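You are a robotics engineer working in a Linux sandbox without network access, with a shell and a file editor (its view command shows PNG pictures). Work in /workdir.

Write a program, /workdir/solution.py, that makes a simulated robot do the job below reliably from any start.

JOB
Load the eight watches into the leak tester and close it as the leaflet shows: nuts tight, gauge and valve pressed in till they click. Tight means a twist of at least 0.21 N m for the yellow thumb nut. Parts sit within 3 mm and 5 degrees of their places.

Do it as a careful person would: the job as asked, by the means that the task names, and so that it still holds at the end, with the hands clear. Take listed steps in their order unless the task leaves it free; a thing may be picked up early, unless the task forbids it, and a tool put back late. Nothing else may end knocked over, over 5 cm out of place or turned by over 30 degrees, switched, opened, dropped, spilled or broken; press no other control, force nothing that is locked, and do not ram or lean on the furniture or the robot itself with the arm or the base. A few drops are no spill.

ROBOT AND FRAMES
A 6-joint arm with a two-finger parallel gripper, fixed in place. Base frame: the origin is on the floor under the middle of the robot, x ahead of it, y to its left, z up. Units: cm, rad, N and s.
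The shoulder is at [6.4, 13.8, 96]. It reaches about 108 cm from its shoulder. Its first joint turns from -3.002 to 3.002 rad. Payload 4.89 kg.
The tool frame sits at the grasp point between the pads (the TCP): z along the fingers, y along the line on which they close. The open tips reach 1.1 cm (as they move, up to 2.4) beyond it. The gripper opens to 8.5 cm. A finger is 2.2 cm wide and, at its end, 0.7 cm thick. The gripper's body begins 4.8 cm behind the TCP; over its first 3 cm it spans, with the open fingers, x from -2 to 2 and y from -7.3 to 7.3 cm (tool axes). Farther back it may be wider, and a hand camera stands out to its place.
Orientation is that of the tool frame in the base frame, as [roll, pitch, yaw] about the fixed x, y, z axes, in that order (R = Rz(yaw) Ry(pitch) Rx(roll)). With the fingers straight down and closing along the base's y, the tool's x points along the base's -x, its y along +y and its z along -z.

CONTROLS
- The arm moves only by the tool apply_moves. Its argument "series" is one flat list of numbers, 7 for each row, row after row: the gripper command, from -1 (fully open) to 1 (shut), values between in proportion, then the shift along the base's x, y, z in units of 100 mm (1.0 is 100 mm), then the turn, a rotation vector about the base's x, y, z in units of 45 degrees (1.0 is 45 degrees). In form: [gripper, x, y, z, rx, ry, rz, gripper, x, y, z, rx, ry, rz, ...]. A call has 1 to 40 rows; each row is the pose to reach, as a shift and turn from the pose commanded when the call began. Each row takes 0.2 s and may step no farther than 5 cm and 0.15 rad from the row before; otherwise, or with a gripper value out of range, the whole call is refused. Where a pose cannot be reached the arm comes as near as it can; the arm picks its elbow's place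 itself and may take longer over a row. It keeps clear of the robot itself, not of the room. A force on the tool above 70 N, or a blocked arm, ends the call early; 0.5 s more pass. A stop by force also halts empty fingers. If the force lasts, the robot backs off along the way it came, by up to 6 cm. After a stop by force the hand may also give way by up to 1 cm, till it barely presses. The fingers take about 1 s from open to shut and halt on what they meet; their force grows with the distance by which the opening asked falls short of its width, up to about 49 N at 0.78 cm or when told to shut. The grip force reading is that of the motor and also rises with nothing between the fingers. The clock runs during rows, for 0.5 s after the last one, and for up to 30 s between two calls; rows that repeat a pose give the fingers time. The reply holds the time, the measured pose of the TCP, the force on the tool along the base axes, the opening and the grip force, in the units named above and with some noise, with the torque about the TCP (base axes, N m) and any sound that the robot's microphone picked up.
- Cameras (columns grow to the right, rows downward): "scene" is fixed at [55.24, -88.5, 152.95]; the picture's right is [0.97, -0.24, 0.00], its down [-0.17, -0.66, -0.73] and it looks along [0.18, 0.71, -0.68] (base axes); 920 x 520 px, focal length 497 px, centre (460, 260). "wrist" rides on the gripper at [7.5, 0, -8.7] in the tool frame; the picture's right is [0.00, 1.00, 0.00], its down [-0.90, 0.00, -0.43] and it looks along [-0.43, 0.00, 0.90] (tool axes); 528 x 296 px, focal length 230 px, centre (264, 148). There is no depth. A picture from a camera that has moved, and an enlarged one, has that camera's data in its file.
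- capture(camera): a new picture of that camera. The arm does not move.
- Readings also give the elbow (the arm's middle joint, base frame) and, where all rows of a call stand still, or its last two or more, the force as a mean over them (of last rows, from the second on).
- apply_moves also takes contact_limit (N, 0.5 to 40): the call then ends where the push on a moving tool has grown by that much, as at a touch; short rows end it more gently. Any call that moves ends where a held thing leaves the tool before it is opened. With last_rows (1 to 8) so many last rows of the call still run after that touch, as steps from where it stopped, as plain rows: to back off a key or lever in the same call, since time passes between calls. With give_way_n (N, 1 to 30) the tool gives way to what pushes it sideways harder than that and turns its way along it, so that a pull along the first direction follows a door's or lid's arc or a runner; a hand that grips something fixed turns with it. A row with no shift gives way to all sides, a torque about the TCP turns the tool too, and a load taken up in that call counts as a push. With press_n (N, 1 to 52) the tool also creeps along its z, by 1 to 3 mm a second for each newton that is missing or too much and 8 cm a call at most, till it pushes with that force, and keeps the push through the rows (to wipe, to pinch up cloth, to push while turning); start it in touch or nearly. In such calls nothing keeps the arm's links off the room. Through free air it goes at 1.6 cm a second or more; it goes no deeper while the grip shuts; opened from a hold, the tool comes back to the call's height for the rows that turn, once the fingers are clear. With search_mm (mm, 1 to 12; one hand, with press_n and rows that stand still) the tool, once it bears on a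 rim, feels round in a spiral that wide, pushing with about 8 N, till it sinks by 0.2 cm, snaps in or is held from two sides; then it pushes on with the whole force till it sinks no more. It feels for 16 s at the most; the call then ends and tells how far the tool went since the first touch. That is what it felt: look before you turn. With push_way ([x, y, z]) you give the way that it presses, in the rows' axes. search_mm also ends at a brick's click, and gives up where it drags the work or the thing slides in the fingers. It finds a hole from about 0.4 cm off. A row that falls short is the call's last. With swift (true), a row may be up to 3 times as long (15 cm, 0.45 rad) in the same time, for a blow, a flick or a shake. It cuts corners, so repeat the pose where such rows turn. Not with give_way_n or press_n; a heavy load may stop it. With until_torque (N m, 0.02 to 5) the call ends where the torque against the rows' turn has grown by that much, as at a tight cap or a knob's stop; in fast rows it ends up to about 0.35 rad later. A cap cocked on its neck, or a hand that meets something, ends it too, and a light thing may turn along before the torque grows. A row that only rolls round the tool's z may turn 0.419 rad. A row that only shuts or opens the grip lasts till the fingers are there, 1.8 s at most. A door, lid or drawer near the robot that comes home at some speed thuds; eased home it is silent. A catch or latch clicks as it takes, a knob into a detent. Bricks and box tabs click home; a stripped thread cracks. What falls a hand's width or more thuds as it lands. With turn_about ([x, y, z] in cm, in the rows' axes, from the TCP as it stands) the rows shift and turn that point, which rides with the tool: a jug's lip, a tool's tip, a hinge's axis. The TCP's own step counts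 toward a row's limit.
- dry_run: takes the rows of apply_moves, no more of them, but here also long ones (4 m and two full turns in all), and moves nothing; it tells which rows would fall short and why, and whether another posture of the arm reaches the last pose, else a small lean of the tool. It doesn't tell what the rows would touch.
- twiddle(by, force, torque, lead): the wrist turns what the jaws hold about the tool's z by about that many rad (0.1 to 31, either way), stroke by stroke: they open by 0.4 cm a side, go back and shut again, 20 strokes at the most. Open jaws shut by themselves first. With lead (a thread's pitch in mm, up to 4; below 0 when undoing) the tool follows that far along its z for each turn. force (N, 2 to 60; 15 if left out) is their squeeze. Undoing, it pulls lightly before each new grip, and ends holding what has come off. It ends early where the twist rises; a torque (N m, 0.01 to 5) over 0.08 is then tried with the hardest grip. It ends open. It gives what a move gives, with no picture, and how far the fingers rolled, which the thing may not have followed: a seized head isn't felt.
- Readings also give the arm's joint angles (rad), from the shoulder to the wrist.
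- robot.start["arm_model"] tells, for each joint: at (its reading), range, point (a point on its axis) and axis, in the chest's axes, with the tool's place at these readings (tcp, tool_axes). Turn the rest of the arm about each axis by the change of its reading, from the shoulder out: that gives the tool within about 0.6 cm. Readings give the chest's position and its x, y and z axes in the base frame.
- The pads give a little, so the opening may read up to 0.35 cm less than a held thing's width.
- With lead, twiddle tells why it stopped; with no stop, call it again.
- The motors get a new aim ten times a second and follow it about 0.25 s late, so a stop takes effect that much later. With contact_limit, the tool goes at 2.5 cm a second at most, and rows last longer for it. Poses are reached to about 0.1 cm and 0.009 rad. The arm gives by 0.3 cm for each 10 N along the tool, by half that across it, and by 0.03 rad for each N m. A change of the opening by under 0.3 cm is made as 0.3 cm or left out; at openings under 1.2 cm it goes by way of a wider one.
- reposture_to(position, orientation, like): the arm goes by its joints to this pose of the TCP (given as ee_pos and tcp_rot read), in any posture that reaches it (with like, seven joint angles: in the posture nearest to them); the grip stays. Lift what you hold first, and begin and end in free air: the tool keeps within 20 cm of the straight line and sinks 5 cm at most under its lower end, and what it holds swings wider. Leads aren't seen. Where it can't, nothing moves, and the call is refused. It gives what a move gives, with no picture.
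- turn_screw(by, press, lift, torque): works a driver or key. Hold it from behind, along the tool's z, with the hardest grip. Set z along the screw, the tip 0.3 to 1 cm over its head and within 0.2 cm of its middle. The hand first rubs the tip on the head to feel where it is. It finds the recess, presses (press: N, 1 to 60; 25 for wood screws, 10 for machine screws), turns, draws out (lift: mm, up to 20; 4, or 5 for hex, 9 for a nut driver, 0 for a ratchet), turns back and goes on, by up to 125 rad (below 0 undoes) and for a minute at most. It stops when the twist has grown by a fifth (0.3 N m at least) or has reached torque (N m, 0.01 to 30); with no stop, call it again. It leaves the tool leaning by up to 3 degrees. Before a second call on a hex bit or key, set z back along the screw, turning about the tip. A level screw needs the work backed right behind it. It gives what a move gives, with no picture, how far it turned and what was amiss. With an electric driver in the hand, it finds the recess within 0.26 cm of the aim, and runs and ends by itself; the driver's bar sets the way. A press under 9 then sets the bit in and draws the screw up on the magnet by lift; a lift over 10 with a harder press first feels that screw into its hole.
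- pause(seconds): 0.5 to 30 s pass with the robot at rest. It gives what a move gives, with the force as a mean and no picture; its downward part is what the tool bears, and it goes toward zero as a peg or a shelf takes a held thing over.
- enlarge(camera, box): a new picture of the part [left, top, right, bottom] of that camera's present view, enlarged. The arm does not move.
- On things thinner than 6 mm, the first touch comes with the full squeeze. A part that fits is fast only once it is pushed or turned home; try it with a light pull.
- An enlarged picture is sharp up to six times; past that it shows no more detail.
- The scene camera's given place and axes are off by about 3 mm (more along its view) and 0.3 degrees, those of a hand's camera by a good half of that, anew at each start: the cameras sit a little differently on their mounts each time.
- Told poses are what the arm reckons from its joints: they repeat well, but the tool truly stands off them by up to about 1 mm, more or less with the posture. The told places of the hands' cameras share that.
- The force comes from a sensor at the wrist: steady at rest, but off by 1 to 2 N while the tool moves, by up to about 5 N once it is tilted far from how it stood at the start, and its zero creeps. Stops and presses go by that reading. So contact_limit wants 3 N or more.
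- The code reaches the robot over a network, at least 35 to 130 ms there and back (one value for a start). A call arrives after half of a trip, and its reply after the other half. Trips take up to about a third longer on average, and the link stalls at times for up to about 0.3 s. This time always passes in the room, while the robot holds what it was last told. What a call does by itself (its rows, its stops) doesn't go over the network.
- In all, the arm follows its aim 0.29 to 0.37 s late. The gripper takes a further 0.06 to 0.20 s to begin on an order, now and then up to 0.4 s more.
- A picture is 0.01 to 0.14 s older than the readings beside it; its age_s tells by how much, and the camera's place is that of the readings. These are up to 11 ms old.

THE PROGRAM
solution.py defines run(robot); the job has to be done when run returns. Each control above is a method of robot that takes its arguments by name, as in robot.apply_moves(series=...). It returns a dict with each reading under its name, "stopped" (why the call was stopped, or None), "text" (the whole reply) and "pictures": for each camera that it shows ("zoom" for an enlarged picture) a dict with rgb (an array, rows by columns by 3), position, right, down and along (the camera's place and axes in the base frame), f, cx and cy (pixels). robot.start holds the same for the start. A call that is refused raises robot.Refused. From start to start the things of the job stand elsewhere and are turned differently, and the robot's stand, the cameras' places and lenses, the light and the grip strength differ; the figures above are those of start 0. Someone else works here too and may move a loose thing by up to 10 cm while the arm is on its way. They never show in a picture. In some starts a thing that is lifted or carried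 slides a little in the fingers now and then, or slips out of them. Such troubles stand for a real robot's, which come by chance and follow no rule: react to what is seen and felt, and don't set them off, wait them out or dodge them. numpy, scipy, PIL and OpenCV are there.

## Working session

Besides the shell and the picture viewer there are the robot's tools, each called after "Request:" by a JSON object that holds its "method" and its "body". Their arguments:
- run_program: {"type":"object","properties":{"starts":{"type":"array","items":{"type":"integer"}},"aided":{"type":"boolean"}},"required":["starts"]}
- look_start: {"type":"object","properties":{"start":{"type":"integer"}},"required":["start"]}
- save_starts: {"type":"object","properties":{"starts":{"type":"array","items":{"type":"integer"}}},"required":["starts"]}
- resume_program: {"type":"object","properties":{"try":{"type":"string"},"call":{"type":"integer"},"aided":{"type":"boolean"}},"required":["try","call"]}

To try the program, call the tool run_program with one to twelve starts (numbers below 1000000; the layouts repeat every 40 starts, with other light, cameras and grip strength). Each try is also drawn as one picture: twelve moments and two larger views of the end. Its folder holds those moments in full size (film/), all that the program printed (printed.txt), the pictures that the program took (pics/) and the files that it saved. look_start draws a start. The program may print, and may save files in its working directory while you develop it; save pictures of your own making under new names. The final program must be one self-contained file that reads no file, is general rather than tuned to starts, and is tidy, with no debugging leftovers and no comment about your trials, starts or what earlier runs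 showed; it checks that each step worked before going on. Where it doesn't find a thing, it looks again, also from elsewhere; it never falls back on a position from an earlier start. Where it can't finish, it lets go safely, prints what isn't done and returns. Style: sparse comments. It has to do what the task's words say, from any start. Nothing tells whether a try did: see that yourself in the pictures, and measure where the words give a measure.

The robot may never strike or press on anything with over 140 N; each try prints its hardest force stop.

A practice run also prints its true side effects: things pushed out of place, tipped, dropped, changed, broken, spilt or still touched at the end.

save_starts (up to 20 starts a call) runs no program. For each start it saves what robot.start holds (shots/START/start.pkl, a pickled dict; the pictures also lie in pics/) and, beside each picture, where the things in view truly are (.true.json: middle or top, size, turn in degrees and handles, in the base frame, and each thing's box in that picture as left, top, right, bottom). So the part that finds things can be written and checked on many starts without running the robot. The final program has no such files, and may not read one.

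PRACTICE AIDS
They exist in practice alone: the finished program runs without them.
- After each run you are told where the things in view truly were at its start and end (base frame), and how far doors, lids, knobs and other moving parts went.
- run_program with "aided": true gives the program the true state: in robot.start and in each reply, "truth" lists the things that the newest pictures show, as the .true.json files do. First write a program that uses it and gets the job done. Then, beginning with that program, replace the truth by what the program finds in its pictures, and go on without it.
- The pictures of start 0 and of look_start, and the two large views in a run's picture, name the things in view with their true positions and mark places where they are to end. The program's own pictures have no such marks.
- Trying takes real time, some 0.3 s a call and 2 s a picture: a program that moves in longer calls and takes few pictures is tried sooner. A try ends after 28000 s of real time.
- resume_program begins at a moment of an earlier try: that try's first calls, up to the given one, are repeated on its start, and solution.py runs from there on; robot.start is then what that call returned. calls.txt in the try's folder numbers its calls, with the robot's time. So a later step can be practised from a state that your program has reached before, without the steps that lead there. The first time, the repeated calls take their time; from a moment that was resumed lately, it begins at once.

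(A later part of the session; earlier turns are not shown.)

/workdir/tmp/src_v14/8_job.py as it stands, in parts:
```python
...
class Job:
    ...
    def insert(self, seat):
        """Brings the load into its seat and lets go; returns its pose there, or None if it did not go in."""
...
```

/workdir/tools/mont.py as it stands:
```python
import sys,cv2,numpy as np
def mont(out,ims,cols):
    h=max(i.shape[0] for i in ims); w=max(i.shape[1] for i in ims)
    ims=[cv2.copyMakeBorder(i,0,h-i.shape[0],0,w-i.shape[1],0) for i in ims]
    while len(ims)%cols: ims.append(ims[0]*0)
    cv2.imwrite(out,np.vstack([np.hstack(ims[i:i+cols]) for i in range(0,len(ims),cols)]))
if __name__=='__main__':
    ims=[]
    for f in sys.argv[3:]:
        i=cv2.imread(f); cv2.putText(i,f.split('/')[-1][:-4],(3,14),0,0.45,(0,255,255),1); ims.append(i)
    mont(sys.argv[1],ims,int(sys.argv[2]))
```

```bash
cd /workdir && cat src/8_job.py
```

```text
LID_SEAT, THREAD_START, NUT_SEAT = 8.6, 10.66, 9.9
PITCH, TIGHT = 1.25, 0.32
# The turns that a disc's play on the post allows.
PLAY = np.linspace(-0.15, 0.15, 7)
# The push that the pads can pass on without sliding.
GRIP_PUSH = 28.0
# The height at which a part has arrived when it touches, if not nearly none.
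ARRIVED = {"ring": 1.25, "valve": 0.8, "gauge": 0.6, "lid": 0.17, "watch": 0.32}


class Seat:
    """A kind of part, the poses in which it may end, and the height at which it meets its guide."""

    def __init__(self, kind, goals, entry):
        self.kind, self.goals, self.entry = kind, goals, entry

    def vacant(self, bench):
        taken = [T[:3, 3] for kind, T in bench.fitted if kind == self.kind]
        return [goal for goal in self.goals if all(np.linalg.norm(goal[:3, 3] - p) > 1.5 for p in taken)]

    def goal_of(self, T):
        """The goal in which a part with a pose sits, or None."""
        shape, nut = SHAPES[self.kind], self.kind == "nut"
        tilt, high = (0.07, 0.14) if self.kind == "watch" else (min(0.25 / shape.radius + 0.01, 0.1), 0.3)
        for goal in self.goals:
            off = inverse(goal) @ T
            square = shape.period is None or nut or abs(wrap(yaw_of(off), shape.period)) < 0.1
            down = tilt_of(off) < tilt and (-1.1 if nut else -0.4) < off[2, 3] < high
            if square and down and np.linalg.norm(off[:2, 3]) < 0.3:
                return goal
        return None


class Job:
    def __init__(self, robot):
        self.robot, self.hand = robot, Hand(robot)
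        self.arm, self.scout = self.hand.arm, Scout(self.hand)
        self.bench, self.planner, self.pockets = None, None, None
        self.done, self.doubted, self.drags = [], [], 0

    def begin(self):
        if self.bench: return  #DBG
        self.scout.find_tester()
        self.bench, self.planner = self.scout.bench, Planner(self.arm, self.scout.bench)
        self.scout.survey()

    def choose(self, kind, goals):
        bench, planner = self.bench, self.planner
        while True:
            parts = bench.fallen or bench.all_of(kind)
            straight = filter(None, (planner.direct(part, goals) for part in parts if part.kind == kind))
            straight = sorted(straight, key=lambda plan: plan.cost - 2 * plan.part.rank)
            aside = (planner.indirect(part, goals if part.kind == kind else None) for part in parts)
            making_room = (planner.indirect(other, None) for part in parts for other in bench.neighbours(part))
            hides_watches = bench.fallen and self.pockets and kind in LARGE
            plan = next(filter(None, chain(aside if hides_watches else [], straight, aside, making_room)), None)
            if plan:
                return plan
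            if any(part.barred for part in parts):
                for part in parts:
                    part.barred = []
            elif not self.scout.finds_more(kind) and not any(map(self.drag, parts)):
                raise Trouble("no %s could be found or reached" % kind)

    def drag(self, part):
        """Moves a small part that no grip can take out of its corner, with the shut fingers behind it or on it."""
        bench, shape = self.bench, SHAPES[part.kind]
        if part.kind in LARGE or part not in bench.sure or self.drags >= 8:
            return False
        heights, points = carry(part.pose, shape.cloud)[:, 2], bench.obstacles(part.middle, bench.things(part))
        beside = points[(points[:, 2] > heights.min() + 0.4) & (points[:, 2] < heights.max()), :2] - part.middle[:2]

        def hindrance(stroke):
            gaps = np.linalg.norm(beside - np.linspace(stroke[:2] / 4, stroke[:2], 4)[:, None], axis=2)
            return np.maximum(shape.radius + 0.3 - gaps, 0).sum() + 0.01 * stroke @ unit(part.middle - self.arm.hip)

        strokes = [s for s in 4.0 * heading(np.arange(16) * PI / 8) if bench.inland(part.middle + s) > 4.0]
        top, foot = (np.append(part.middle[:2], z) for z in (heights.max() - 0.9, heights.min() + 0.35))
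        on_top = [pinch(top, k * PI / 6, lean, 0.0) for lean in LEANS for k in range(12)]
        bench.forget(part)
        for stroke in sorted(strokes, key=hindrance)[self.drags % 3:]:
            log("DRAG", part, stroke)  #DBG
            behind = [pinch(foot - unit(stroke) * (shape.radius + 1.5), bearing(stroke) + k * PI / 2, lean, 0.0)
                      for lean in LEANS[:3] for k in (1, 3, 0, 2)]
            if self.hand.push_at(behind, 0.25, 8.0, 1.3 * stroke) or self.hand.push_at(on_top, 0.3, 8.0, stroke):
                self.drags += 1
                self.scout.search(part.kind)
                return True
        bench.loose.append(part)
        return False

    def reach_for(self, plan):
        """Brings the open fingers just over a part and measures it; False if things are not as planned."""
        hand, arm, bench, part, grip = self.hand, self.arm, self.bench, plan.part, plan.grip
        planned = part.pose
        hand.travel(arm.within(hand.raised(grip.before(part, 3.5))))
        arm.open(grip.width + 2 * plan.gap)
        view = hand.look()
        keep("wide", [view], part.kind, part.pose)  #DBG
        bench.add_mat(view)
        bench.update(view)
        if part in bench.loose and (part.rank < 1.0 or part.kind in LYING) and not part.inspected:
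            if not bench.examine(part, [hand.look(part.middle, SHAPES[part.kind].radius + 2.5)], True):
                return self.doubt(part, grip)
        if part not in bench.loose or displacement(part.kind, planned, part.pose) > 1.0:
            log("not as planned", part, part in bench.loose)  #DBG
            return False
        points, pick = bench.obstacles(part.middle, bench.things(part)), part.pose @ grip.tool
        cramped = room(pick, grip.width, plan.gap, points, bench.z - 0.1) < 0.1
        if cramped or hand.go(grip.before(part, 3.5), contact_limit=6.0):
            log("BARRED on the way")  #DBG
            part.barred.append(grip)
            return False
        if not bench.examine(part, hand.views_of(part.kind, part.pose)):
            return self.doubt(part, grip)
        return displacement(part.kind, planned, part.pose) < 1.5

    def doubt(self, part, grip):
        """Looks afresh for a part that is not as the map had it; if that recurs, from other sides."""
        log("DOUBT", part)  #DBG
        bench, kind = self.bench, part.kind
        times = len(overlapping(kind, part.middle, self.doubted))
        self.doubted.append(part)
        self.hand.withdraw()
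        if times % 2 == 0:
            self.scout.look_at(part.middle, 36, bearing(part.middle - self.arm.hip))
        if bench.lacking(kind) > 0 and not overlapping(kind, part.middle, bench.sure):
            self.scout.inspect(kind, [part.middle], 0.4 * times, [part.pose])
        for again in overlapping(kind, part.middle, bench.all_of(kind)) if times > 1 else []:
            again.barred = part.barred + [grip]
        return False

    def take(self, plan):
        hand, arm, bench, part, grip = self.hand, self.arm, self.bench, plan.part, plan.grip
        if not self.reach_for(plan):
            return False
        pick = part.pose @ grip.tool
        hand.go(grip.before(part, 3.0), rest=0)
        blocked = hand.go(pick, pace=0.5, contact_limit=5.0)
        if blocked and arm.pose[2, 3] < pick[2, 3] + 0.25:
            blocked = hand.go(above(arm.aim, 0.12))
        if blocked or not hand.close_on(part, grip, plan.final):
            log("BARRED", blocked, arm.pose[2, 3] - pick[2, 3], arm.width)  #DBG
            arm.open(grip.width + 2 * plan.gap)
            hand.go(grip.before(part, 3.0))
            part.barred.append(grip)
            return False
        on_stand = part.kind == "ring" and part.pose[2, 3] > bench.z + 0.6 and not bench.on_tester(part.middle, 6.0)
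        if on_stand and not bench.fixed:
            bench.fixed.append(("stand", frame([*part.pose[:2, 3], bench.z])))
        return True

    def lay_down(self, goal=None):
        """Sets the load on a free spot of the mat, else back where it lay; returns its pose there."""
        hand, bench, kind = self.hand, self.bench, self.hand.held.kind
        for _ in range(5):
            if goal is None:
                poses = (self.planner.free_poses(Fit(*hand.load[0]), hand.held.grip, tilt)
                         for tilt in RESTS.get(kind, (0.0,)))
                goal = next(chain.from_iterable(poses), hand.held.origin)
            if goal is None:
                break
            hand.travel(self.arm.within(hand.raised(hand.holding_at(goal))))
            bench.update(hand.look(), hand.load)
            hand.has_slid()
            part = Fit(kind, goal, rank=1.2)
            if goal is hand.held.origin or self.planner.clear_for(part, hand.held.grip):
                hand.travel(hand.holding_at(goal, 2.5))
                if hand.lower(goal, 2.0, 4.0) < 0.7:
                    hand.let_go(0.5)
                    hand.withdraw()
                    bench.last_seen[kind] = part.middle
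                    bench.used_spots.append(part.middle)
                    if tilt_of(goal) < 0.1:
                        bench.loose.append(part)
                    return goal
                bench.fixed.append(("block", frame([*goal[:2, 3], bench.z])))
            goal = None
        raise Trouble("there was no room to set the %s down" % kind)

    def fill(self, seat):
        """Fits parts till a seat is full, starting afresh whenever something goes amiss."""
        hand, bench, lost, tries = self.hand, self.bench, None, Counter()
        while seat.vacant(bench):
            tries[len(bench.fitted)] += 1
            if tries[len(bench.fitted)] > 24:
                raise Trouble("the %s could not be fitted" % seat.kind)
            try:
                if hand.held:
                    self.lay_down()
                if lost:
                    self.scout.search(lost)
                    if lost in LARGE and bench.lacking(lost) > 0 and not self.scout.finds_more(lost):
                        raise Trouble("a %s was lost from sight" % lost)
                    lost = None
                if self.pockets and self.pockets.vacant(bench):
                    self.follow_disc(self.scout.upset or tries[len(bench.fitted)] > 1)
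                if self.scout.upset and not bench.fallen:
                    self.restore_watches()
                if self.accept_fallen(seat) or not seat.vacant(bench):
                    continue
                plan = self.choose(seat.kind, seat.vacant(bench))
                log("\nplan", plan.part, "final" if plan.final else "RELAY", "tool", show(plan.part.pose @ plan.grip.tool), "cost %.2f" % plan.cost, plan.gap, "goal", show(plan.goal))  #DBG
                if not self.take(plan):
                    continue
                if not plan.final:
                    lost = plan.part.kind if tilt_of(self.lay_down(plan.goal)) > 0.1 else None
                    continue
                goal = self.insert(seat)
                if goal is not None and not self.confirm(seat, goal):
                    lost = seat.kind
            except Slipped:
                lost, T = hand.load[0]
                log("SLIPPED", lost, show(T), self.arm.state["time"], self.arm.width, self.arm.state["grasp_force"], extra(self.arm.state))  #DBG
                hand.held, bench.last_seen[lost] = None, SHAPES[lost].middle(T)
                print(f"A {lost} slipped out of the fingers.")
            except Setback:
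                log("SETBACK")  #DBG
                continue

    def follow_disc(self, afresh):
        """A knock can turn the uppermost disc on its post, and the pockets with it."""
        bench, views = self.bench, [self.scout.top_view() if afresh else self.scout.reference]
        k = max(k for k, (kind, _) in enumerate(bench.fitted) if kind == "disc")
        was, others = bench.fitted[k][1], bench.tester[:1] + bench.fitted[k + 1:] + bench.known
        fits = [settle(views, "disc", was @ frame(yaw=turn), others, 0.2) for turn in PLAY]
        fit, same = max(fits, key=lambda fit: fit.support), judge(views, "disc", was, others)
        move = about(was[:3, 3], UP * yaw_of(inverse(was) @ fit.pose))
        log("disc now", afresh, fit, "same %.2f" % same.support, show(inverse(was) @ fit.pose))  #DBG
        if fit.support > max(0.5, same.support + 0.05) and fit.seen > 100 and abs(yaw_of(move)) > 0.02:
            bench.fitted[k:] = [(kind, move @ T if kind in ("disc", "watch") else T) for kind, T in bench.fitted[k:]]
            self.pockets.goals = [move @ T for T in self.pockets.goals]

    def restore_watches(self):
        """Looks at each uncovered watch after a fall, and puts back any that was knocked out of its pocket."""
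        bench, missing = self.bench, False
        for thing in [thing for thing in bench.fitted if thing[0] == "watch"] if self.pockets else []:
            if self.pockets.goal_of(thing[1]) is not None:
                play = [about(bench.base[:3, 3], UP * turn) @ thing[1] for turn in PLAY]
                self.hand.face(thing[1][:3, 3], 20, yaw_of(bench.base) - 1.5)
                bench.fitted = [other for other in bench.fitted if other is not thing]
                missing |= not self.confirm(Seat("watch", play, 0.5), thing[1])
        if missing:
            self.scout.search("watch")
        self.scout.upset = False
        self.scout.record()
        if self.pockets:
            self.fill(self.pockets)

    def accept_fallen(self, seat):
        """Leaves a part that needs no more than to lie in its seat where it has fallen into it."""
        for part in self.bench.all_of(seat.kind) if seat.kind in LARGE + ("spacer",) else []:
            goal = seat.goal_of(part.pose)
            if goal is not None:
                self.bench.loose.remove(part)
                self.confirm(seat, goal)
                return True
        return False

    def insert(self, seat):
        """Brings the load into its seat and lets go; returns its pose there, or None if it did not go in."""
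        hand, kind = self.hand, seat.kind
        for attempt in range(5):
            goal = self.planner.best_goal(kind, hand.held.grip, seat.vacant(self.bench), self.bench.things())[1]
            if goal is None:
                return None
            aimed = self.planner.leaned(goal, hand.held.grip)
            hover = max(seat.entry + 0.8, 2.2)
            hand.travel(hand.holding_at(aimed, hover))
            if hand.has_slid():
                continue
            arrived = ARRIVED.get(kind, 0.25)
            left = hand.lower(aimed, seat.entry + 0.4)
            if arrived < left < seat.entry + 0.3 and (attempt or kind == "lid"):
                hand.press(10.0, search_mm=3.0)
                left = hand.height_over(aimed)
                log("FELT", left, show(inverse(aimed) @ hand.load[0][1]))  #DBG
            if left <= arrived:
                self.fasten(kind, aimed)
                if hand.held:
                    hand.let_go()
                hand.withdraw(goal[2, 3] + SHAPES[kind].height + 1.0)
                return goal
            log("STUCK", kind, left)  #DBG
            hand.go(hand.holding_at(aimed, hover), pace=1.0)
        self.lay_down()
        self.scout.check_seat(goal[:3, 3])
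        return None

    def fasten(self, kind, goal):
        hand = self.hand
        if kind == "barrel":
            for _ in range(5):
                if apart(hand.load[0][1], goal) > 0.045:
                    hand.lower(goal, 0.4)
        if kind == "nut":
            hand.held = None
            self.turn_nut(33.0, 0.07, 3)
        if kind in ("valve", "gauge"):
            self.arm.heard = ""
            hand.press(GRIP_PUSH, 15)

    def turn_nut(self, angle, torque, stops=1):
        """Screws the nut between the fingers down; tells whether that ended at the torque."""
        if FAST: self.arm.open(3.9); return True  #DBG
        reached = False
        while angle > 0.5 and stops:
            state = self.robot.twiddle(by=min(angle, 17.0), force=15.0, torque=torque, lead=PITCH)
            log("twiddle", state["ee_pos"], state["fingers rolled"], state["stopped"], extra(state))  #DBG
            self.arm.state = state
            self.arm.aim = self.arm.pose
            reached = "twist" in (state["stopped"] or "")
            angle -= max(abs(state["fingers rolled"]), 2.0)
            stops -= bool(state["stopped"])
        self.arm.open(3.9)
        return reached

    def bed_ring(self, ring, goal):
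        """Presses the ring down on the side where it hangs on the boss."""
        sides = product(bearing(-ring[:3, 2]) + np.array([0.0, 0.25, -0.25, 0.5, -0.5]), (PI / 2, -PI / 2))
        poses = [pinch(goal[:3, 3] + heading(a) * 8.1 + UP * 0.3, a + turn, 0.0, 0.0) for a, turn in sides]
        self.hand.push_at(poses, 0.12)

    def push_home(self, fit, goal):
        """Presses on the top of a valve or gauge that stands in its port till it clicks; returns its new fit."""
        kind, top = fit.kind, goal[:3, 3] + UP * (SHAPES[fit.kind].height - 0.4)
        for force in (42.0, 52.0, 52.0):
            if not self.arm.latched and fit.merit > 0.5 and apart(fit.pose, goal) < 0.4:
                poses = [pinch(top, k * PI / 6, lean, 0.0) for lean in LEANS[:3] for k in range(12)]
                self.hand.push_at(sorted(poses, key=lambda T: self.planner.roll_cost(T) - tilt_of(T)), 0.6, force)
                fit = placed(self.hand.views_of(kind, goal), kind, goal, self.bench.tester)
                log("PUSHED", force, self.arm.heard, fit, show(inverse(goal) @ fit.pose))  #DBG
        return fit

    def confirm(self, seat, goal):
        """Checks in pictures that a part sits in its place, else maps it as loose; False if it is not to be seen."""
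        hand, bench, kind = self.hand, self.bench, seat.kind
        seated = shifted(goal, UP * (NUT_SEAT + 0.1 - THREAD_START)) if kind == "nut" else goal
        if FAST: seated = goal  #DBG
        views = hand.views_of(kind, seated)
        fit = placed(views, kind, seated, bench.tester)
        log("placed", fit, show(inverse(seated) @ fit.pose))  #DBG
        keep("placed", views, kind, seated)  #DBG
        if kind == "ring" and seat.goal_of(fit.pose) is None and apart(fit.pose, goal) < 0.4:
            self.bed_ring(fit.pose, goal)
        if kind in ("valve", "gauge"):
            fit = self.push_home(fit, goal)
        if fit.merit < 0.5 or seat.goal_of(fit.pose) is None:
            bench.last_seen[kind] = SHAPES[kind].middle(seated)
            fit = self.scout.measure(kind, [bench.last_seen[kind]], hints=[seated, fit.pose])
            if fit is None:
                return False
            if seat.goal_of(fit.pose) is None:
                bench.enter(fit)
                return True
        if kind in ("valve", "gauge") and not self.arm.latched:
            raise Trouble("the %s did not click" % kind)
        if kind == "disc":
            seated = goal @ frame(yaw=wrap(yaw_of(fit.pose) - yaw_of(goal), PI / 2))
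            seated = settle(views, kind, seated, bench.tester, 0.1).pose
        bench.fitted.append((kind, shifted(seated, UP * (fit.pose[2, 3] - seated[2, 3])) if kind == "nut" else seated))
        if kind in ("disc", "lid"):
            self.pockets = None
        if not self.scout.upset:
            self.scout.record()
        return True

    def around(self, z, count, spot=(0, 0)):
        return [self.bench.base @ frame((spot[0], spot[1], z), yaw=k * 2 * PI / count) for k in range(count)]

    def fit_part(self, kind, z, top, count=24, spot=(0, 0)):
        self.fill(Seat(kind, self.around(z, count, spot), top - z))

    def load_watches(self):
        disc = [T for kind, T in self.bench.fitted if kind == "disc"][-1]
        goals = [disc @ frame(heading(a) * POCKET + UP * DISC_PLATE, yaw=a) for a in np.arange(4) * PI / 2]
        self.pockets = Seat("watch", goals, 0.5)
        self.fill(self.pockets)

    def fit_nuts(self):
        """Runs all nuts down before any is tightened, so that the lid stays level."""
        for stud in STUDS:
            self.fit_part("nut", THREAD_START, STUD_TOP, 14, stud)
        for _ in range(2):
            for k in sorted(range(-3, 0), key=lambda k: -self.bench.fitted[k][1][2, 3]):
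                self.tighten(k)
        self.scout.record()

    def tighten(self, index):
        """Turns a fitted nut till the twist is reached, and sees that it then bears on the lid."""
        hand, bench, grip = self.hand, self.bench, grips("nut", np.eye(4), True)[0]
        for _ in range(3):
            nut = bench.fitted[index][1]
            goals = [nut @ frame(yaw=a) for a in np.arange(14) * PI / 7]
            goal = self.planner.best_goal("nut", grip, goals, [("base", bench.base)])[1]
            if goal is None:
                break
            pick = self.planner.leaned(goal, grip) @ grip.tool
            self.arm.open(4.2)
            hand.travel(shifted(pick, UP * 2.8))
            if FAST: return  #DBG
            hand.go(pick, pace=0.5, contact_limit=5.0)
            tight = self.turn_nut(34.0, TIGHT)
            hand.withdraw()
            seated = shifted(nut, UP * (bench.z + NUT_SEAT - nut[2, 3]))
            fit = placed(hand.views_of("nut", seated), "nut", seated, bench.tester[:-3])
            log("tightened", tight, fit, show(inverse(seated) @ fit.pose))  #DBG
            bench.fitted[index] = "nut", shifted(nut, UP * (fit.pose[2, 3] - nut[2, 3]))
            if tight and fit.merit > 0.5 and fit.pose[2, 3] < seated[2, 3] + 0.3:
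                return
        raise Trouble("a nut did not get tight")

    def steps(self):
        return [("ring", lambda: self.fit_part("ring", PLATE_TOP, BOSS_TOP + 0.2)),
                ("lower disc", lambda: self.fit_part("disc", BOSS_TOP, POST_TOP, 4)),
                ("lower watches", self.load_watches),
                ("lower spacer", lambda: self.fit_part("spacer", 4.4, POST_TOP)),
                ("upper disc", lambda: self.fit_part("disc", 5.6, POST_TOP, 4)),
                ("upper watches", self.load_watches),
                ("upper spacer", lambda: self.fit_part("spacer", 7.2, POST_TOP)),
                ("barrel", lambda: self.fit_part("barrel", RING_TOP, STUD_TOP)),
                ("lid", lambda: self.fit_part("lid", LID_SEAT, STUD_TOP - 0.4, 3)),
                ("nuts", self.fit_nuts),
                ("valve", lambda: self.fit_part("valve", PORT[2] - 1.0, PORT[2], 24, PORT)),
                ("gauge", lambda: self.fit_part("gauge", LID_SEAT + 2.5, LID_SEAT + 3.5))]

    def finish(self):
        hand, arm = self.hand, self.arm
        if hand.held:
            with suppress(Exception):
                self.lay_down()
        if hand.held and not arm.empty:
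            arm.move(shifted(arm.aim, UP * (self.bench.z - arm.aim[2, 3])), pace=0.5, contact_limit=4.0)
        hand.held = None
        arm.open(arm.width + 0.8)
        if self.bench:
            hand.withdraw()


def run(robot):
    robot = Counted(robot)  #DBG
    job = Job(robot)
    job = resumed(robot) or job  #DBG
    try:
        job.begin()
        for name, step in job.steps():
            if name in job.done: continue  #DBG
            checkpoint(job, name)  #DBG
            step()
            job.done.append(name)
    except Exception as trouble:
        import traceback; log(traceback.format_exc())  #DBG
        left = ", ".join(name for name, _ in job.steps() if name not in job.done)
        print(f"Stopped: {trouble}. Not done: {left}.")
    with suppress(Trouble, robot.Refused):
        job.finish()
```

```bash
cd /workdir && cat src/7_scout.py src/6_hand.py
```

```text
class Scout:
    def __init__(self, hand):
        self.hand, self.arm, self.bench = hand, hand.arm, None
        self.reference, self.upset = None, False

    def find_tester(self):
        hand, picture = self.hand, self.hand.robot.start["pictures"]["scene"]
        scene = View(picture, gain=mat_gain(picture))
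        mat = largest(mat_cells(scene))
        centre = np.median(CELLS[mat], axis=0) if mat.sum() > 500 else np.append(1.5 * self.arm.pose[:2, 3], BENCH)
        ahead = bearing(centre - self.arm.hip)
        for inward, aside in ((12, 0), (4, 25), (4, -25), (22, 0), (12, 50), (12, -50)):
            point = centre - inward * heading(ahead) + aside * heading(ahead + PI / 2)
            self.arm.move(hand.facing(point, 52, bearing(point - self.arm.hip), 0.1))
            hand.gain = mat_gain(hand.robot.capture(camera="wrist")["pictures"]["wrist"])
            view = hand.look()
            likely = seeds(view, "base", BENCH, view.uncovered([]))
            fits = [match(view, "base", place, BENCH, 2.0) for place, _ in likely]
            best = max((fit for fit in fits if fit.seen > 200), key=lambda fit: fit.support, default=None)
            log("base", best)  #DBG
            if best and best.support > 0.6:
                plate = carry(best.pose, heading(np.arange(24) * PI / 12) * 8 + UP * PLATE_TOP)
                grey = np.median(view.sample(view.rgb, view.project(plate)), axis=0) / hand.gain
                log("gain", hand.gain, grey.mean() / grey, grey)  #DBG
                hand.gain = grey.mean() / grey
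                self.bench = hand.bench = Bench(best.pose)
                self.bench.add_mat(scene)
                return
        raise Trouble("the tester was not found")

    def survey(self):
        hand, bench, yaw = self.hand, self.bench, yaw_of(self.bench.base)
        for ahead in (14, 24):
            if bench.leaflet_foot is None:
                hand.face(carry(bench.base, (ahead, 0, 0)), 56, yaw, 0.15)
                view = hand.look()
                bench.add_mat(view)
                bench.find_leaflet(view)
        views = []
        for turn, lean in ((-1.5, 0.0), (-0.8, 0.5), (0.0, 0.0), (0.8, 0.5), (1.5, 0.0), (2.4, -0.45)):
            hand.face(carry(bench.base, UP * 2), 27, yaw + turn, lean)
            views.append(hand.look())
        hand.mount, bench.base = calibrate(views, bench.base)
        bench.z = bench.base[2, 3]
        keep("calib", views, "base", bench.base)  #DBG
        spots = carry(bench.base, [(-13, 36, 0), (8, 36, 0), (8, -3, 0), (-13, -3, 0), (-13, -43, 0), (8, -43, 0)])
        hand.level = np.median([self.look_at(spot, 48, yaw).level for spot in spots])
        log("map", show(bench.base), hand.level, *["\n   %s r%.2f" % (fit, fit.rank) for fit in sorted(bench.loose, key=lambda f: f.kind)])  #DBG
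        self.record()

    def look_at(self, point, distance, yaw):
        self.hand.face(point, distance, yaw, 0.05)
        view = self.hand.look(point, 0.32 * distance)
        self.bench.add_mat(view)
        self.bench.update(view)
        keep("scout", [view], "base", self.bench.base)  #DBG
        return view

    def top_view(self):
        middle = carry(self.bench.base, UP * 4)
        self.hand.face(middle, 38, yaw_of(self.bench.base) - 1.5, -0.2)
        return self.hand.look(middle, 14.5)

    def record(self):
        self.reference = self.top_view()

    def check_tester(self, kind, turn):
        bench, view = self.bench, self.top_view()
        steps = np.arange(-15.0, 15.0, 0.12)
        places = np.dstack(np.meshgrid(steps, steps, [3.0], indexing="ij")) + bench.base[:3, 3]
        free = np.minimum(*(v.sample(v.uncovered(bench.known), v.project(places)) for v in (view, self.reference)))
        spots = blobs(changed(view, self.reference, places) & (free > 0.5), places, 0.8, 30.0)
        spots = [spot for spot in spots if bench.on_tester(spot, 2.0)]
        log("changes", np.round(spots, 1).tolist())  #DBG
        keep("top", [view, self.reference], kind, bench.base)  #DBG
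        self.upset |= bool(spots)
        if spots and kind in LARGE and kind in bench.last_seen:
            self.inspect_from_above(kind, bench.last_seen[kind], turn)
        for spot in spots[:3]:
            if bench.lacking(kind) > 0:
                self.inspect(kind, bench.landings(kind, view.eye, spot), turn)

    def measure(self, kind, middles, turn=0.0, hints=()):
        """How a part lies that has its middle near one of some points, or None."""
        bench, shape = self.bench, SHAPES[kind]
        point = middles[0] + UP * min(2.0, (middles[-1][2] - middles[0][2]) / 2)
        views = self.hand.views_around(point, shape.radius + 3.2, yaw_of(bench.base) + turn)
        if len(views) < 2:
            return None
        others = [(other, T) for other, T in bench.tester + bench.known
                  if apart(T, frame(point)) < SHAPES[other].radius + 12]
        twins = [shape.middle(T) for other, T in others if other == kind]

        def possible(fit):
            sunk = bench.z - carry(fit.pose, shape.hull)[:, 2].min()
            new = all(np.linalg.norm(fit.middle - twin) > 0.8 for twin in twins)
            return new and sunk < (0.6 if kind in LARGE else 0.35)

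        hints = list(hints) + [shifted(bench.base, UP * RING_TOP)] * (kind == "barrel")
        fits = [polish(views, kind, T, others, 0.3) for T in hints]
        fits = list(filter(possible, fits + [other for fit in fits for other in lookalikes(views, fit, others)]))
        for middle in middles:
            if not any(fit.merit > 0.8 for fit in fits):
                fits += filter(possible, locate(views, kind, middle, others))
        best = max(fits, key=lambda fit: fit.evidence, default=Fit(kind, np.eye(4)))
        log("INSPECT", np.round(middles[0], 1), len(middles), best, truth_near(self.hand.robot, kind, point))  #DBG
        keep("inspect", views, kind, best.pose, middles, others)  #DBG
        good = best.support > (0.55 if kind == "watch" else 0.45) and best.colour > 0.55
        return best if good and best.seen > (150 if kind in LARGE else 40) else None

    def inspect(self, kind, middles, turn=0.0, hints=()):
        fit = self.measure(kind, middles, turn, hints)
        if fit:
            self.bench.enter(fit)

    def inspect_from_above(self, kind, place, turn):
        self.inspect(kind, self.bench.landings(kind, place + UP * 40, place), turn)

    def search(self, kind):
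        """Looks on the tester, where a part was last seen, and all over the mat, till all of its kind are known."""
        bench = self.bench
        last = bench.last_seen.get(kind, bench.base[:3, 3]) * [1, 1, 0] + UP * bench.z
        log("SEARCH", kind, bench.lacking(kind))  #DBG
        for turn, shift in ((0.0, 0.0), (1.5, 9.0), (-1.5, 4.0)):
            raster = [(x + shift, y + 2 * shift, 0) for x in range(-36, 37, 18) for y in range(-96, 97, 24)]
            spots = [p for p in carry(bench.base, raster) if bench.inland(p) > -2 and not bench.behind_leaflet(p)
                     and np.linalg.norm((p - self.arm.hip)[:2]) < 112]
            tried = []
            self.check_tester(kind, turn)
            for spot in [last] + sorted(spots, key=lambda p: np.linalg.norm(p - last)):
                if bench.lacking(kind) <= 0:
                    return
                view = self.look_at(spot, 36, yaw_of(bench.base) + turn)
                for place in sorted(bench.oddities(view, kind), key=lambda p: np.linalg.norm(p - last)):
                    if bench.lacking(kind) > 0 and all(np.linalg.norm(place - p) > 2.5 for p in tried):
                        tried.append(place)
                        self.inspect(kind, bench.landings(kind, view.eye, place), turn)
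                if spot is last and (kind in LARGE or bench.on_tester(last)) and bench.lacking(kind) > 0:
                    self.inspect_from_above(kind, last, turn)

    def finds_more(self, kind):
        lacking = self.bench.lacking(kind)
        if lacking > 0:
            self.search(kind)
        return self.bench.lacking(kind) < lacking

    def check_seat(self, place):
        for kind in self.bench.last_seen:
            if kind in SMALL and self.bench.lacking(kind) > 0:
                self.inspect_from_above(kind, place, 0.8)
class Load:
    """A held part: its pose in the tool frame and how it looked when it was taken."""

    def __init__(self, kind, pose, width, bias, support):
        self.kind, self.pose, self.width, self.bias, self.support = kind, pose, width, bias, support
        self.origin = None

    @property
    def grip(self):
        return Grip(inverse(self.pose), self.width, 0.0)


class Hand:
    def __init__(self, robot):
        self.robot, self.arm = robot, Arm(robot)
        self.optics = View(robot.start["pictures"]["wrist"])
        self.lens = inverse(self.arm.pose) @ self.optics.given
        self.mount, self.gain, self.level = np.eye(4), 1.0, 70.0
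        self.bench, self.held = None, None

    def look(self, point=None, span=0.0):
        if point is None:
            picture = self.robot.capture(camera="wrist")["pictures"]["wrist"]
        else:
            q, size = carry(inverse(self.arm.pose @ self.lens @ self.mount), point), self.optics.size
            half = np.clip(span * self.optics.f / q[2] / size[1], 1 / 12, 0.49) * size
            middle = np.clip(q[:2] / q[2] * self.optics.f + self.optics.centre, half, size - half)
            box = [float(v) for v in (*(middle - half), *(middle + half))]
            picture = self.robot.enlarge(camera="wrist", box=box)["pictures"]["zoom"]
        return View(picture, self.mount, self.gain, self.arm.pose, self.arm.width, self.level)

    def views_of(self, kind, T, held=False):
        """Close pictures of a part. A held part rides with the camera, so they are tied to the tool."""
        shape = SHAPES[kind]
        views = [self.look(shape.middle(T), shape.radius + 1.3)]
        for spot in carry(T, STUDS + UP * 1.4) if kind == "lid" else carry(T, [UP * 1.7]) if kind == "disc" else []:
            if views[0].sees(spot[None], [(kind, T)])[0]:
                views.append(self.look(spot, 2.2))
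        for view in views if held else []:
            view.given = self.arm.pose @ self.lens
            view.remount(self.mount)
        return views

    def facing(self, point, distance, yaw, lean=0.0):
        for more in np.arange(0.0, 0.7, 0.1):
            R = turned(heading(bearing(point - self.arm.hip) - PI / 2) * more) @ pointing(yaw, lean)
            T = frame(point - R @ (self.lens[:3, 3] + distance * unit([-0.24, 0, 0.97])), R)
            if self.arm.spare(T) > 1.0:
                break
        return self.arm.within(T, 1.0)

    def face(self, point, distance, yaw, lean=0.0):
        for farther in (0, 8, 16, 24):
            T = self.raised(self.facing(point, distance + farther, yaw, lean))
            if self.leaflet_gap([T]) > 5.0:
                break
        self.travel(self.arm.within(T))

    def views_around(self, point, span, start):
        choices, views, sights = [], [], []
        probes = point + np.vstack([UP * 0.8, heading(np.arange(6) * PI / 3) * span / 4 + UP * 0.3])
        for yaw, lean in product(start + np.arange(8) * PI / 4, (0.35, 0.0)):
            T = self.raised(self.facing(point, max(30.0, 2.4 * span), yaw, lean))
            if self.arm.reaches(T) and self.leaflet_gap([T]) > 5.0:
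                eye, hidden = carry(T, self.lens[:3, 3]), np.zeros(len(probes), bool)
                for kind, S in self.bench.tester:
                    hidden |= SHAPES[kind].hides(carry(inverse(S), probes), carry(inverse(S), eye), 0.0)
                choices.append((T, unit(eye - point), 0.3 * lean - 1.2 * hidden.mean()))
        for _ in range(min(3, len(choices))):
            T, sight, _ = max(choices, key=lambda c: c[2] + min([0.8] + [np.linalg.norm(c[1] - s) for s in sights]))
            sights.append(sight)
            self.travel(T)
            views.append(self.look(point, span))
        return views

    @property
    def load(self):
        return [(self.held.kind, self.arm.pose @ self.held.pose)] if self.held else []

    def body(self):
        points = [hand_corners(1.0)[0]]
        for box in hand_boxes(self.arm.width):
            axes = [np.linspace(low, high, int((high - low) / 1.6) + 2) for low, high in box.T]
            points.append(np.stack(np.meshgrid(*axes), -1).reshape(-1, 3))
        if self.held:
            points.append(carry(self.held.pose, SHAPES[self.held.kind].cloud))
        return np.vstack(points)

    def raised(self, T, over=0.0):
        lack = max(self.bench.ceiling, over) - np.vstack([carry(T, self.body()), self.arm.underside(T)])[:, 2].min()
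        return shifted(T, UP * max(lack, 0.0))

    def over_all(self, way):
        """A way with one rise and one fall that keeps a load clear of all that is known."""
        relief, body, need = self.bench.relief(), self.body(), []
        for T in way:
            P = np.vstack([carry(T, body), self.arm.underside(T)])
            lack = (relief[cells_of(P, 2)] + 1.5 - P[:, 2]).max()
            need.append(np.clip(T[2, 3] + lack, T[2, 3], self.raised(T)[2, 3]))
        need = np.max([need, np.append(need[1:], 0), np.append(0, need[:-1])], axis=0)
        need = np.minimum(np.maximum.accumulate(need), np.maximum.accumulate(need[::-1])[::-1])
        return [shifted(T, UP * (z - T[2, 3])) for T, z in zip(way, need)]

    def leaflet_gap(self, poses):
        if not len(self.bench.leaflet):
            return np.inf
        body = self.body()
        return cKDTree(self.bench.leaflet).query(np.vstack([carry(T, body) for T in poses]))[0].min()

    def go(self, *goals, **options):
        stopped = self.arm.move(*goals, **options)
        if self.held and (self.arm.empty or "left the tool" in (stopped or "")):
            raise Slipped
        return stopped

    def travel(self, goal):
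        arm = self.arm
        for pull in (0.0, 6.0, 12.0, 20.0):
            ends = [shifted(T, -pull * heading(bearing(T[:3, 3] - arm.hip))) for T in (arm.aim, goal)]
            across = arm.steps(*ends, 2.0 if self.held else 3.8)
            way = [arm.aim] + arm.steps(arm.aim, ends[0], 2.0) + across + arm.steps(ends[1], goal, 2.0)
            way = [arm.within(T, 0.5) for T in (self.over_all(way) if self.held else map(self.raised, way))]
            if self.leaflet_gap(way) > min(3.0, self.leaflet_gap([way[0], way[-1]]) - 0.1):
                break
        first, last = (shifted(T, UP * min(4.0, high[2, 3] - T[2, 3]))
                       for T, high in ((arm.aim, way[0]), (goal, way[-1])))
        path = [arm.aim, first, *way, last, goal]
        path = [b for a, b in zip(path, path[1:]) if np.linalg.norm(a - b) > 0.01]
        if path and self.go(*path, rest=2, pace=2.5 if self.held else 4.0):
            raise Setback("the arm was stopped on its way")
        arm.resync()

    def withdraw(self, over=0.0):
        self.travel(self.arm.within(self.raised(self.arm.aim, over), 0.5))

    def close_on(self, part, grip, final):
        """Shuts the fingers and measures how the part sits between them; False if it is not there."""
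        self.arm.open(grip.width - 0.3 if part.kind in ("watch", "spacer", "nut") else 0.0)
        log("closed", self.arm.width, self.arm.state["grasp_force"])  #DBG
        if self.arm.empty or not grip.width - 0.5 < self.arm.width < grip.width + 0.3:
            return False
        tool, near = self.arm.pose, self.bench.near(part)
        views = self.views_of(part.kind, part.pose, True)
        fit = refit(views, part.kind, part.pose, near, part.inspected)
        if part.inspected and tilt_of(part.pose) < 1.0:
            shifts = [refine(views, part.kind, fit.pose, LOOSE, near, reach) for reach in (0.15, 0.4)]
            fit = max(fit, *shifts, key=lambda fit: fit.support)
        free = refine(views, part.kind, fit.pose, LOOSE, others=near, reach=0.08)
        log("gripped", fit, "free", show(inverse(fit.pose) @ free.pose), "in tool", show(inverse(tool) @ fit.pose @ grip.tool))  #DBG
        keep("grip", views, part.kind, fit.pose)  #DBG
        bias = inverse(free.pose) @ fit.pose
        self.held = Load(part.kind, inverse(tool) @ fit.pose, self.arm.width, bias, fit.support)
        if part.kind == "watch" and final and crown_side(views[0], fit.pose) < 0:
            self.held.pose, self.held.bias = self.held.pose @ HALF_TURN, HALF_TURN @ self.held.bias @ HALF_TURN
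        if part.kind in LARGE and not self.bench.on_tester(part.middle, 1.0):
            self.held.origin = fit.pose
        self.bench.vacate(part)
        return True

    def has_slid(self):
        """Measures the load again and tells whether it has moved in the fingers."""
        held, tool = self.held, self.arm.pose
        was, axes = tool @ held.pose, tool[:3, :3]
        views = self.views_of(held.kind, was, True)
        fits = [refine(views, held.kind, was, LOOSE, reach=reach) for reach in (0.08, 0.3)]
        if max(fit.support for fit in fits) < 0.9 * held.support:
            pads = carry(tool, UP * (tip_reach(held.width) - 0.5))
            swings = [about(pads, axes[:, 1] * angle) @ was for angle in 0.5 * np.sinh(np.arange(-15, 16) * 0.12)]
            if held.kind in ("disc", "lid", "nut"):
                swings += [was @ frame(yaw=angle) for angle in np.arange(-12, 13) * 0.03]
            for T in scan(views[:1], held.kind, swings, grid(1.2, 17, axes[:, 0], axes[:, 2]), 0.15, keep=4):
                fits.append(refine(views, held.kind, T, LOOSE, reach=0.2))
        best, same = max(fits, key=lambda fit: fit.support), judge(views, held.kind, was)
        now = best.pose @ held.bias
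        slid = best.support > same.support + 0.04 and displacement(held.kind, was, now) > 0.1
        log("in hand", best, "same %.2f of %.2f" % (same.support, held.support), "change", show(inverse(was) @ now), "SLID" if slid else "")  #DBG
        keep("hand", views, held.kind, was)  #DBG
        if slid:
            held.pose = inverse(tool) @ now
        return slid

    def holding_at(self, goal, height=0.0):
        return shifted(goal, UP * height) @ inverse(self.held.pose)

    def height_over(self, goal):
        return self.load[0][1][2, 3] - goal[2, 3]

    def lower(self, goal, start, force=6.0):
        """Brings the load down onto its goal till it touches; returns the height that is left."""
        if not self.go(self.holding_at(goal, start), pace=0.5, contact_limit=force):
            self.arm.resync()
            self.go(self.holding_at(goal, -0.6), pace=0.4, contact_limit=force, rest=0)
        log("lowered", show(inverse(goal) @ self.load[0][1]), self.arm.state["force"])  #DBG
        return self.height_over(goal)

    def press(self, force, rows=8, stroke=0 * UP, **options):
        """Pushes straight down, draws the hand through a stroke, then eases off."""
        arm, down = self.arm, [0.0, 0.0, -1.0]
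        self.go(*[arm.aim] * rows, shifted(arm.aim, stroke), pace=0.4, rest=0, press_n=force, push_way=down, **options)
        arm.aim = arm.pose
        self.go(arm.aim, rest=5, press_n=2.0, push_way=down)
        arm.aim = arm.pose

    def push_at(self, poses, clearance, force=0.0, stroke=0 * UP):
        """Touches, presses or sweeps with the shut fingers from the first pose that has room; False if none has."""
        arm, bench = self.arm, self.bench
        points = bench.obstacles(poses[0][:3, 3], bench.things())
        for T in poses:
            over, way = shifted(T, UP * 2.8), [shifted(T, share * stroke) for share in (0.0, 0.3, 0.6, 1.0)]
            free = (arm.reaches(S, 1.0) and room(S, 0, 0, points, bench.z) > clearance for S in way)
            if arm.reaches(over) and all(free):
                arm.open(0.0)
                self.travel(over)
                touched = self.go(T, pace=0.4, contact_limit=10.0, rest=0)
                if touched and force:
                    self.press(force, 15, stroke)
                elif stroke.any():
                    self.go(way[-1], pace=0.4, contact_limit=5.0)
                self.go(shifted(over, arm.pose[:3, 3] * [1, 1, 0] - T[:3, 3] * [1, 1, 0]))
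                self.withdraw()
                arm.open(5.0)
                return True
        return False

    def let_go(self, gap=0.3):
        width, self.held = self.held.width, None
        self.arm.open(width + 0.2 + 2 * gap)
```

```bash
cd /workdir && ls runs/055_start30 runs/055_start30/pics | head -20; ls runs/055_start30/pics | grep png | sed -n 1,400p | awk -F_ '$1>=300 && $1<=332' | tr '\n' ' '; cat runs/055_start30/printed.txt | head -30; wc -l runs/055_start30/calls.txt; head -5 runs/055_start30/calls.txt | cut -c1-300; cat tools/tops.py
```

```text
runs/055_start30:
calls.txt
film
film.png
pics
printed.txt
solution.py

runs/055_start30/pics:
000_scene.json
000_scene.png
000_wrist.json
000_wrist.png
002_wrist.json
002_wrist.png
003_wrist.json
003_wrist.png
006_wrist.json
006_wrist.png
008_wrist.json
300_zoom.png 305_zoom.png 308_zoom.png 312_wrist.png 314_zoom.png 318_zoom.png 320_zoom.png 325_zoom.png 328_zoom.png 331_wrist.png 483 runs/055_start30/calls.txt
1 2.8 s apply_moves
2 2.9 s capture
3 3.0 s capture
4 6.5 s apply_moves
5 6.6 s capture
# python3 tools/tops.py out run... : the record views of the tester after each spacer
import sys,glob,json,cv2,numpy as np
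sys.path.insert(0,'/workdir/tools')
from mont import mont
def tops(run):
    L=[(f,json.load(open(f))) for f in sorted(glob.glob(run+'/pics/*zoom.json'),key=lambda f:int(f.split('/')[-1].split('_')[0]))]
    key=[k for k in L[-1][1] if 'pos' in k][0]
    p=np.array(L[-1][1][key])
    return [f[:-4]+'png' for f,j in L if np.linalg.norm(np.array(j[key])-p)<0.5]
def orange(im):
    h,s,v=cv2.split(cv2.cvtColor(im[110:190,220:310],cv2.COLOR_BGR2HSV))
    return ((h>6)&(h<22)&(s>120)&(v>60)).mean()>0.015
if __name__=='__main__':
    ims=[]
    for run in sys.argv[2:]:
        T=[cv2.imread(f) for f in tops(run)]; o=[orange(t) for t in T]
        for k in [k for k in range(len(T)-1) if o[k] and not o[k+1]]:
            im=cv2.resize(T[k][50:250,164:364],None,fx=1.4,fy=1.4); cv2.putText(im,run[-7:]+' %d'%k,(3,14),0,0.5,(255,0,0),2); ims.append(im)
    mont(sys.argv[1],ims,6)
```

```bash
cd /workdir && sed -n 296,332p runs/055_start30/calls.txt | tr '\n' ';'; python3 - <<'E'
import sys,cv2
sys.path.insert(0,'tools')
from mont import mont
ims=[]
for n in ['305_zoom','308_zoom','320_zoom','325_zoom','328_zoom','331_wrist']:
    im=cv2.imread(f'runs/055_start30/pics/{n}.png'); im=cv2.resize(im,None,fx=1.4,fy=1.4); cv2.putText(im,n,(3,18),0,0.6,(0,0,255),2); ims.append(im)
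mont('tmp/a.png',ims,2)
E
```

```text
296 538.3 s enlarge;297 543.4 s apply_moves;298 543.5 s enlarge;299 544.7 s apply_moves;300 550.7 s apply_moves;301 552.5 s apply_moves;302 554.0 s apply_moves;303 554.1 s enlarge;304 558.2 s apply_moves;305 558.2 s enlarge;306 562.9 s apply_moves;307 564.6 s apply_moves;308 564.7 s capture;309 570.7 s apply_moves;310 570.8 s enlarge;311 570.9 s enlarge;312 571.9 s apply_moves;313 574.0 s apply_moves;314 575.9 s apply_moves;315 576.0 s enlarge;316 576.1 s enlarge;317 576.2 s enlarge;318 583.8 s apply_moves;319 583.9 s enlarge;320 584.0 s enlarge;321 584.1 s enlarge;322 586.2 s apply_moves;323 586.3 s enlarge;324 586.5 s enlarge;325 586.5 s enlarge;326 587.8 s apply_moves;327 590.4 s apply_moves;328 592.1 s apply_moves;329 593.5 s apply_moves;330 593.6 s enlarge;331 593.7 s enlarge;332 597.2 s apply_moves;
```

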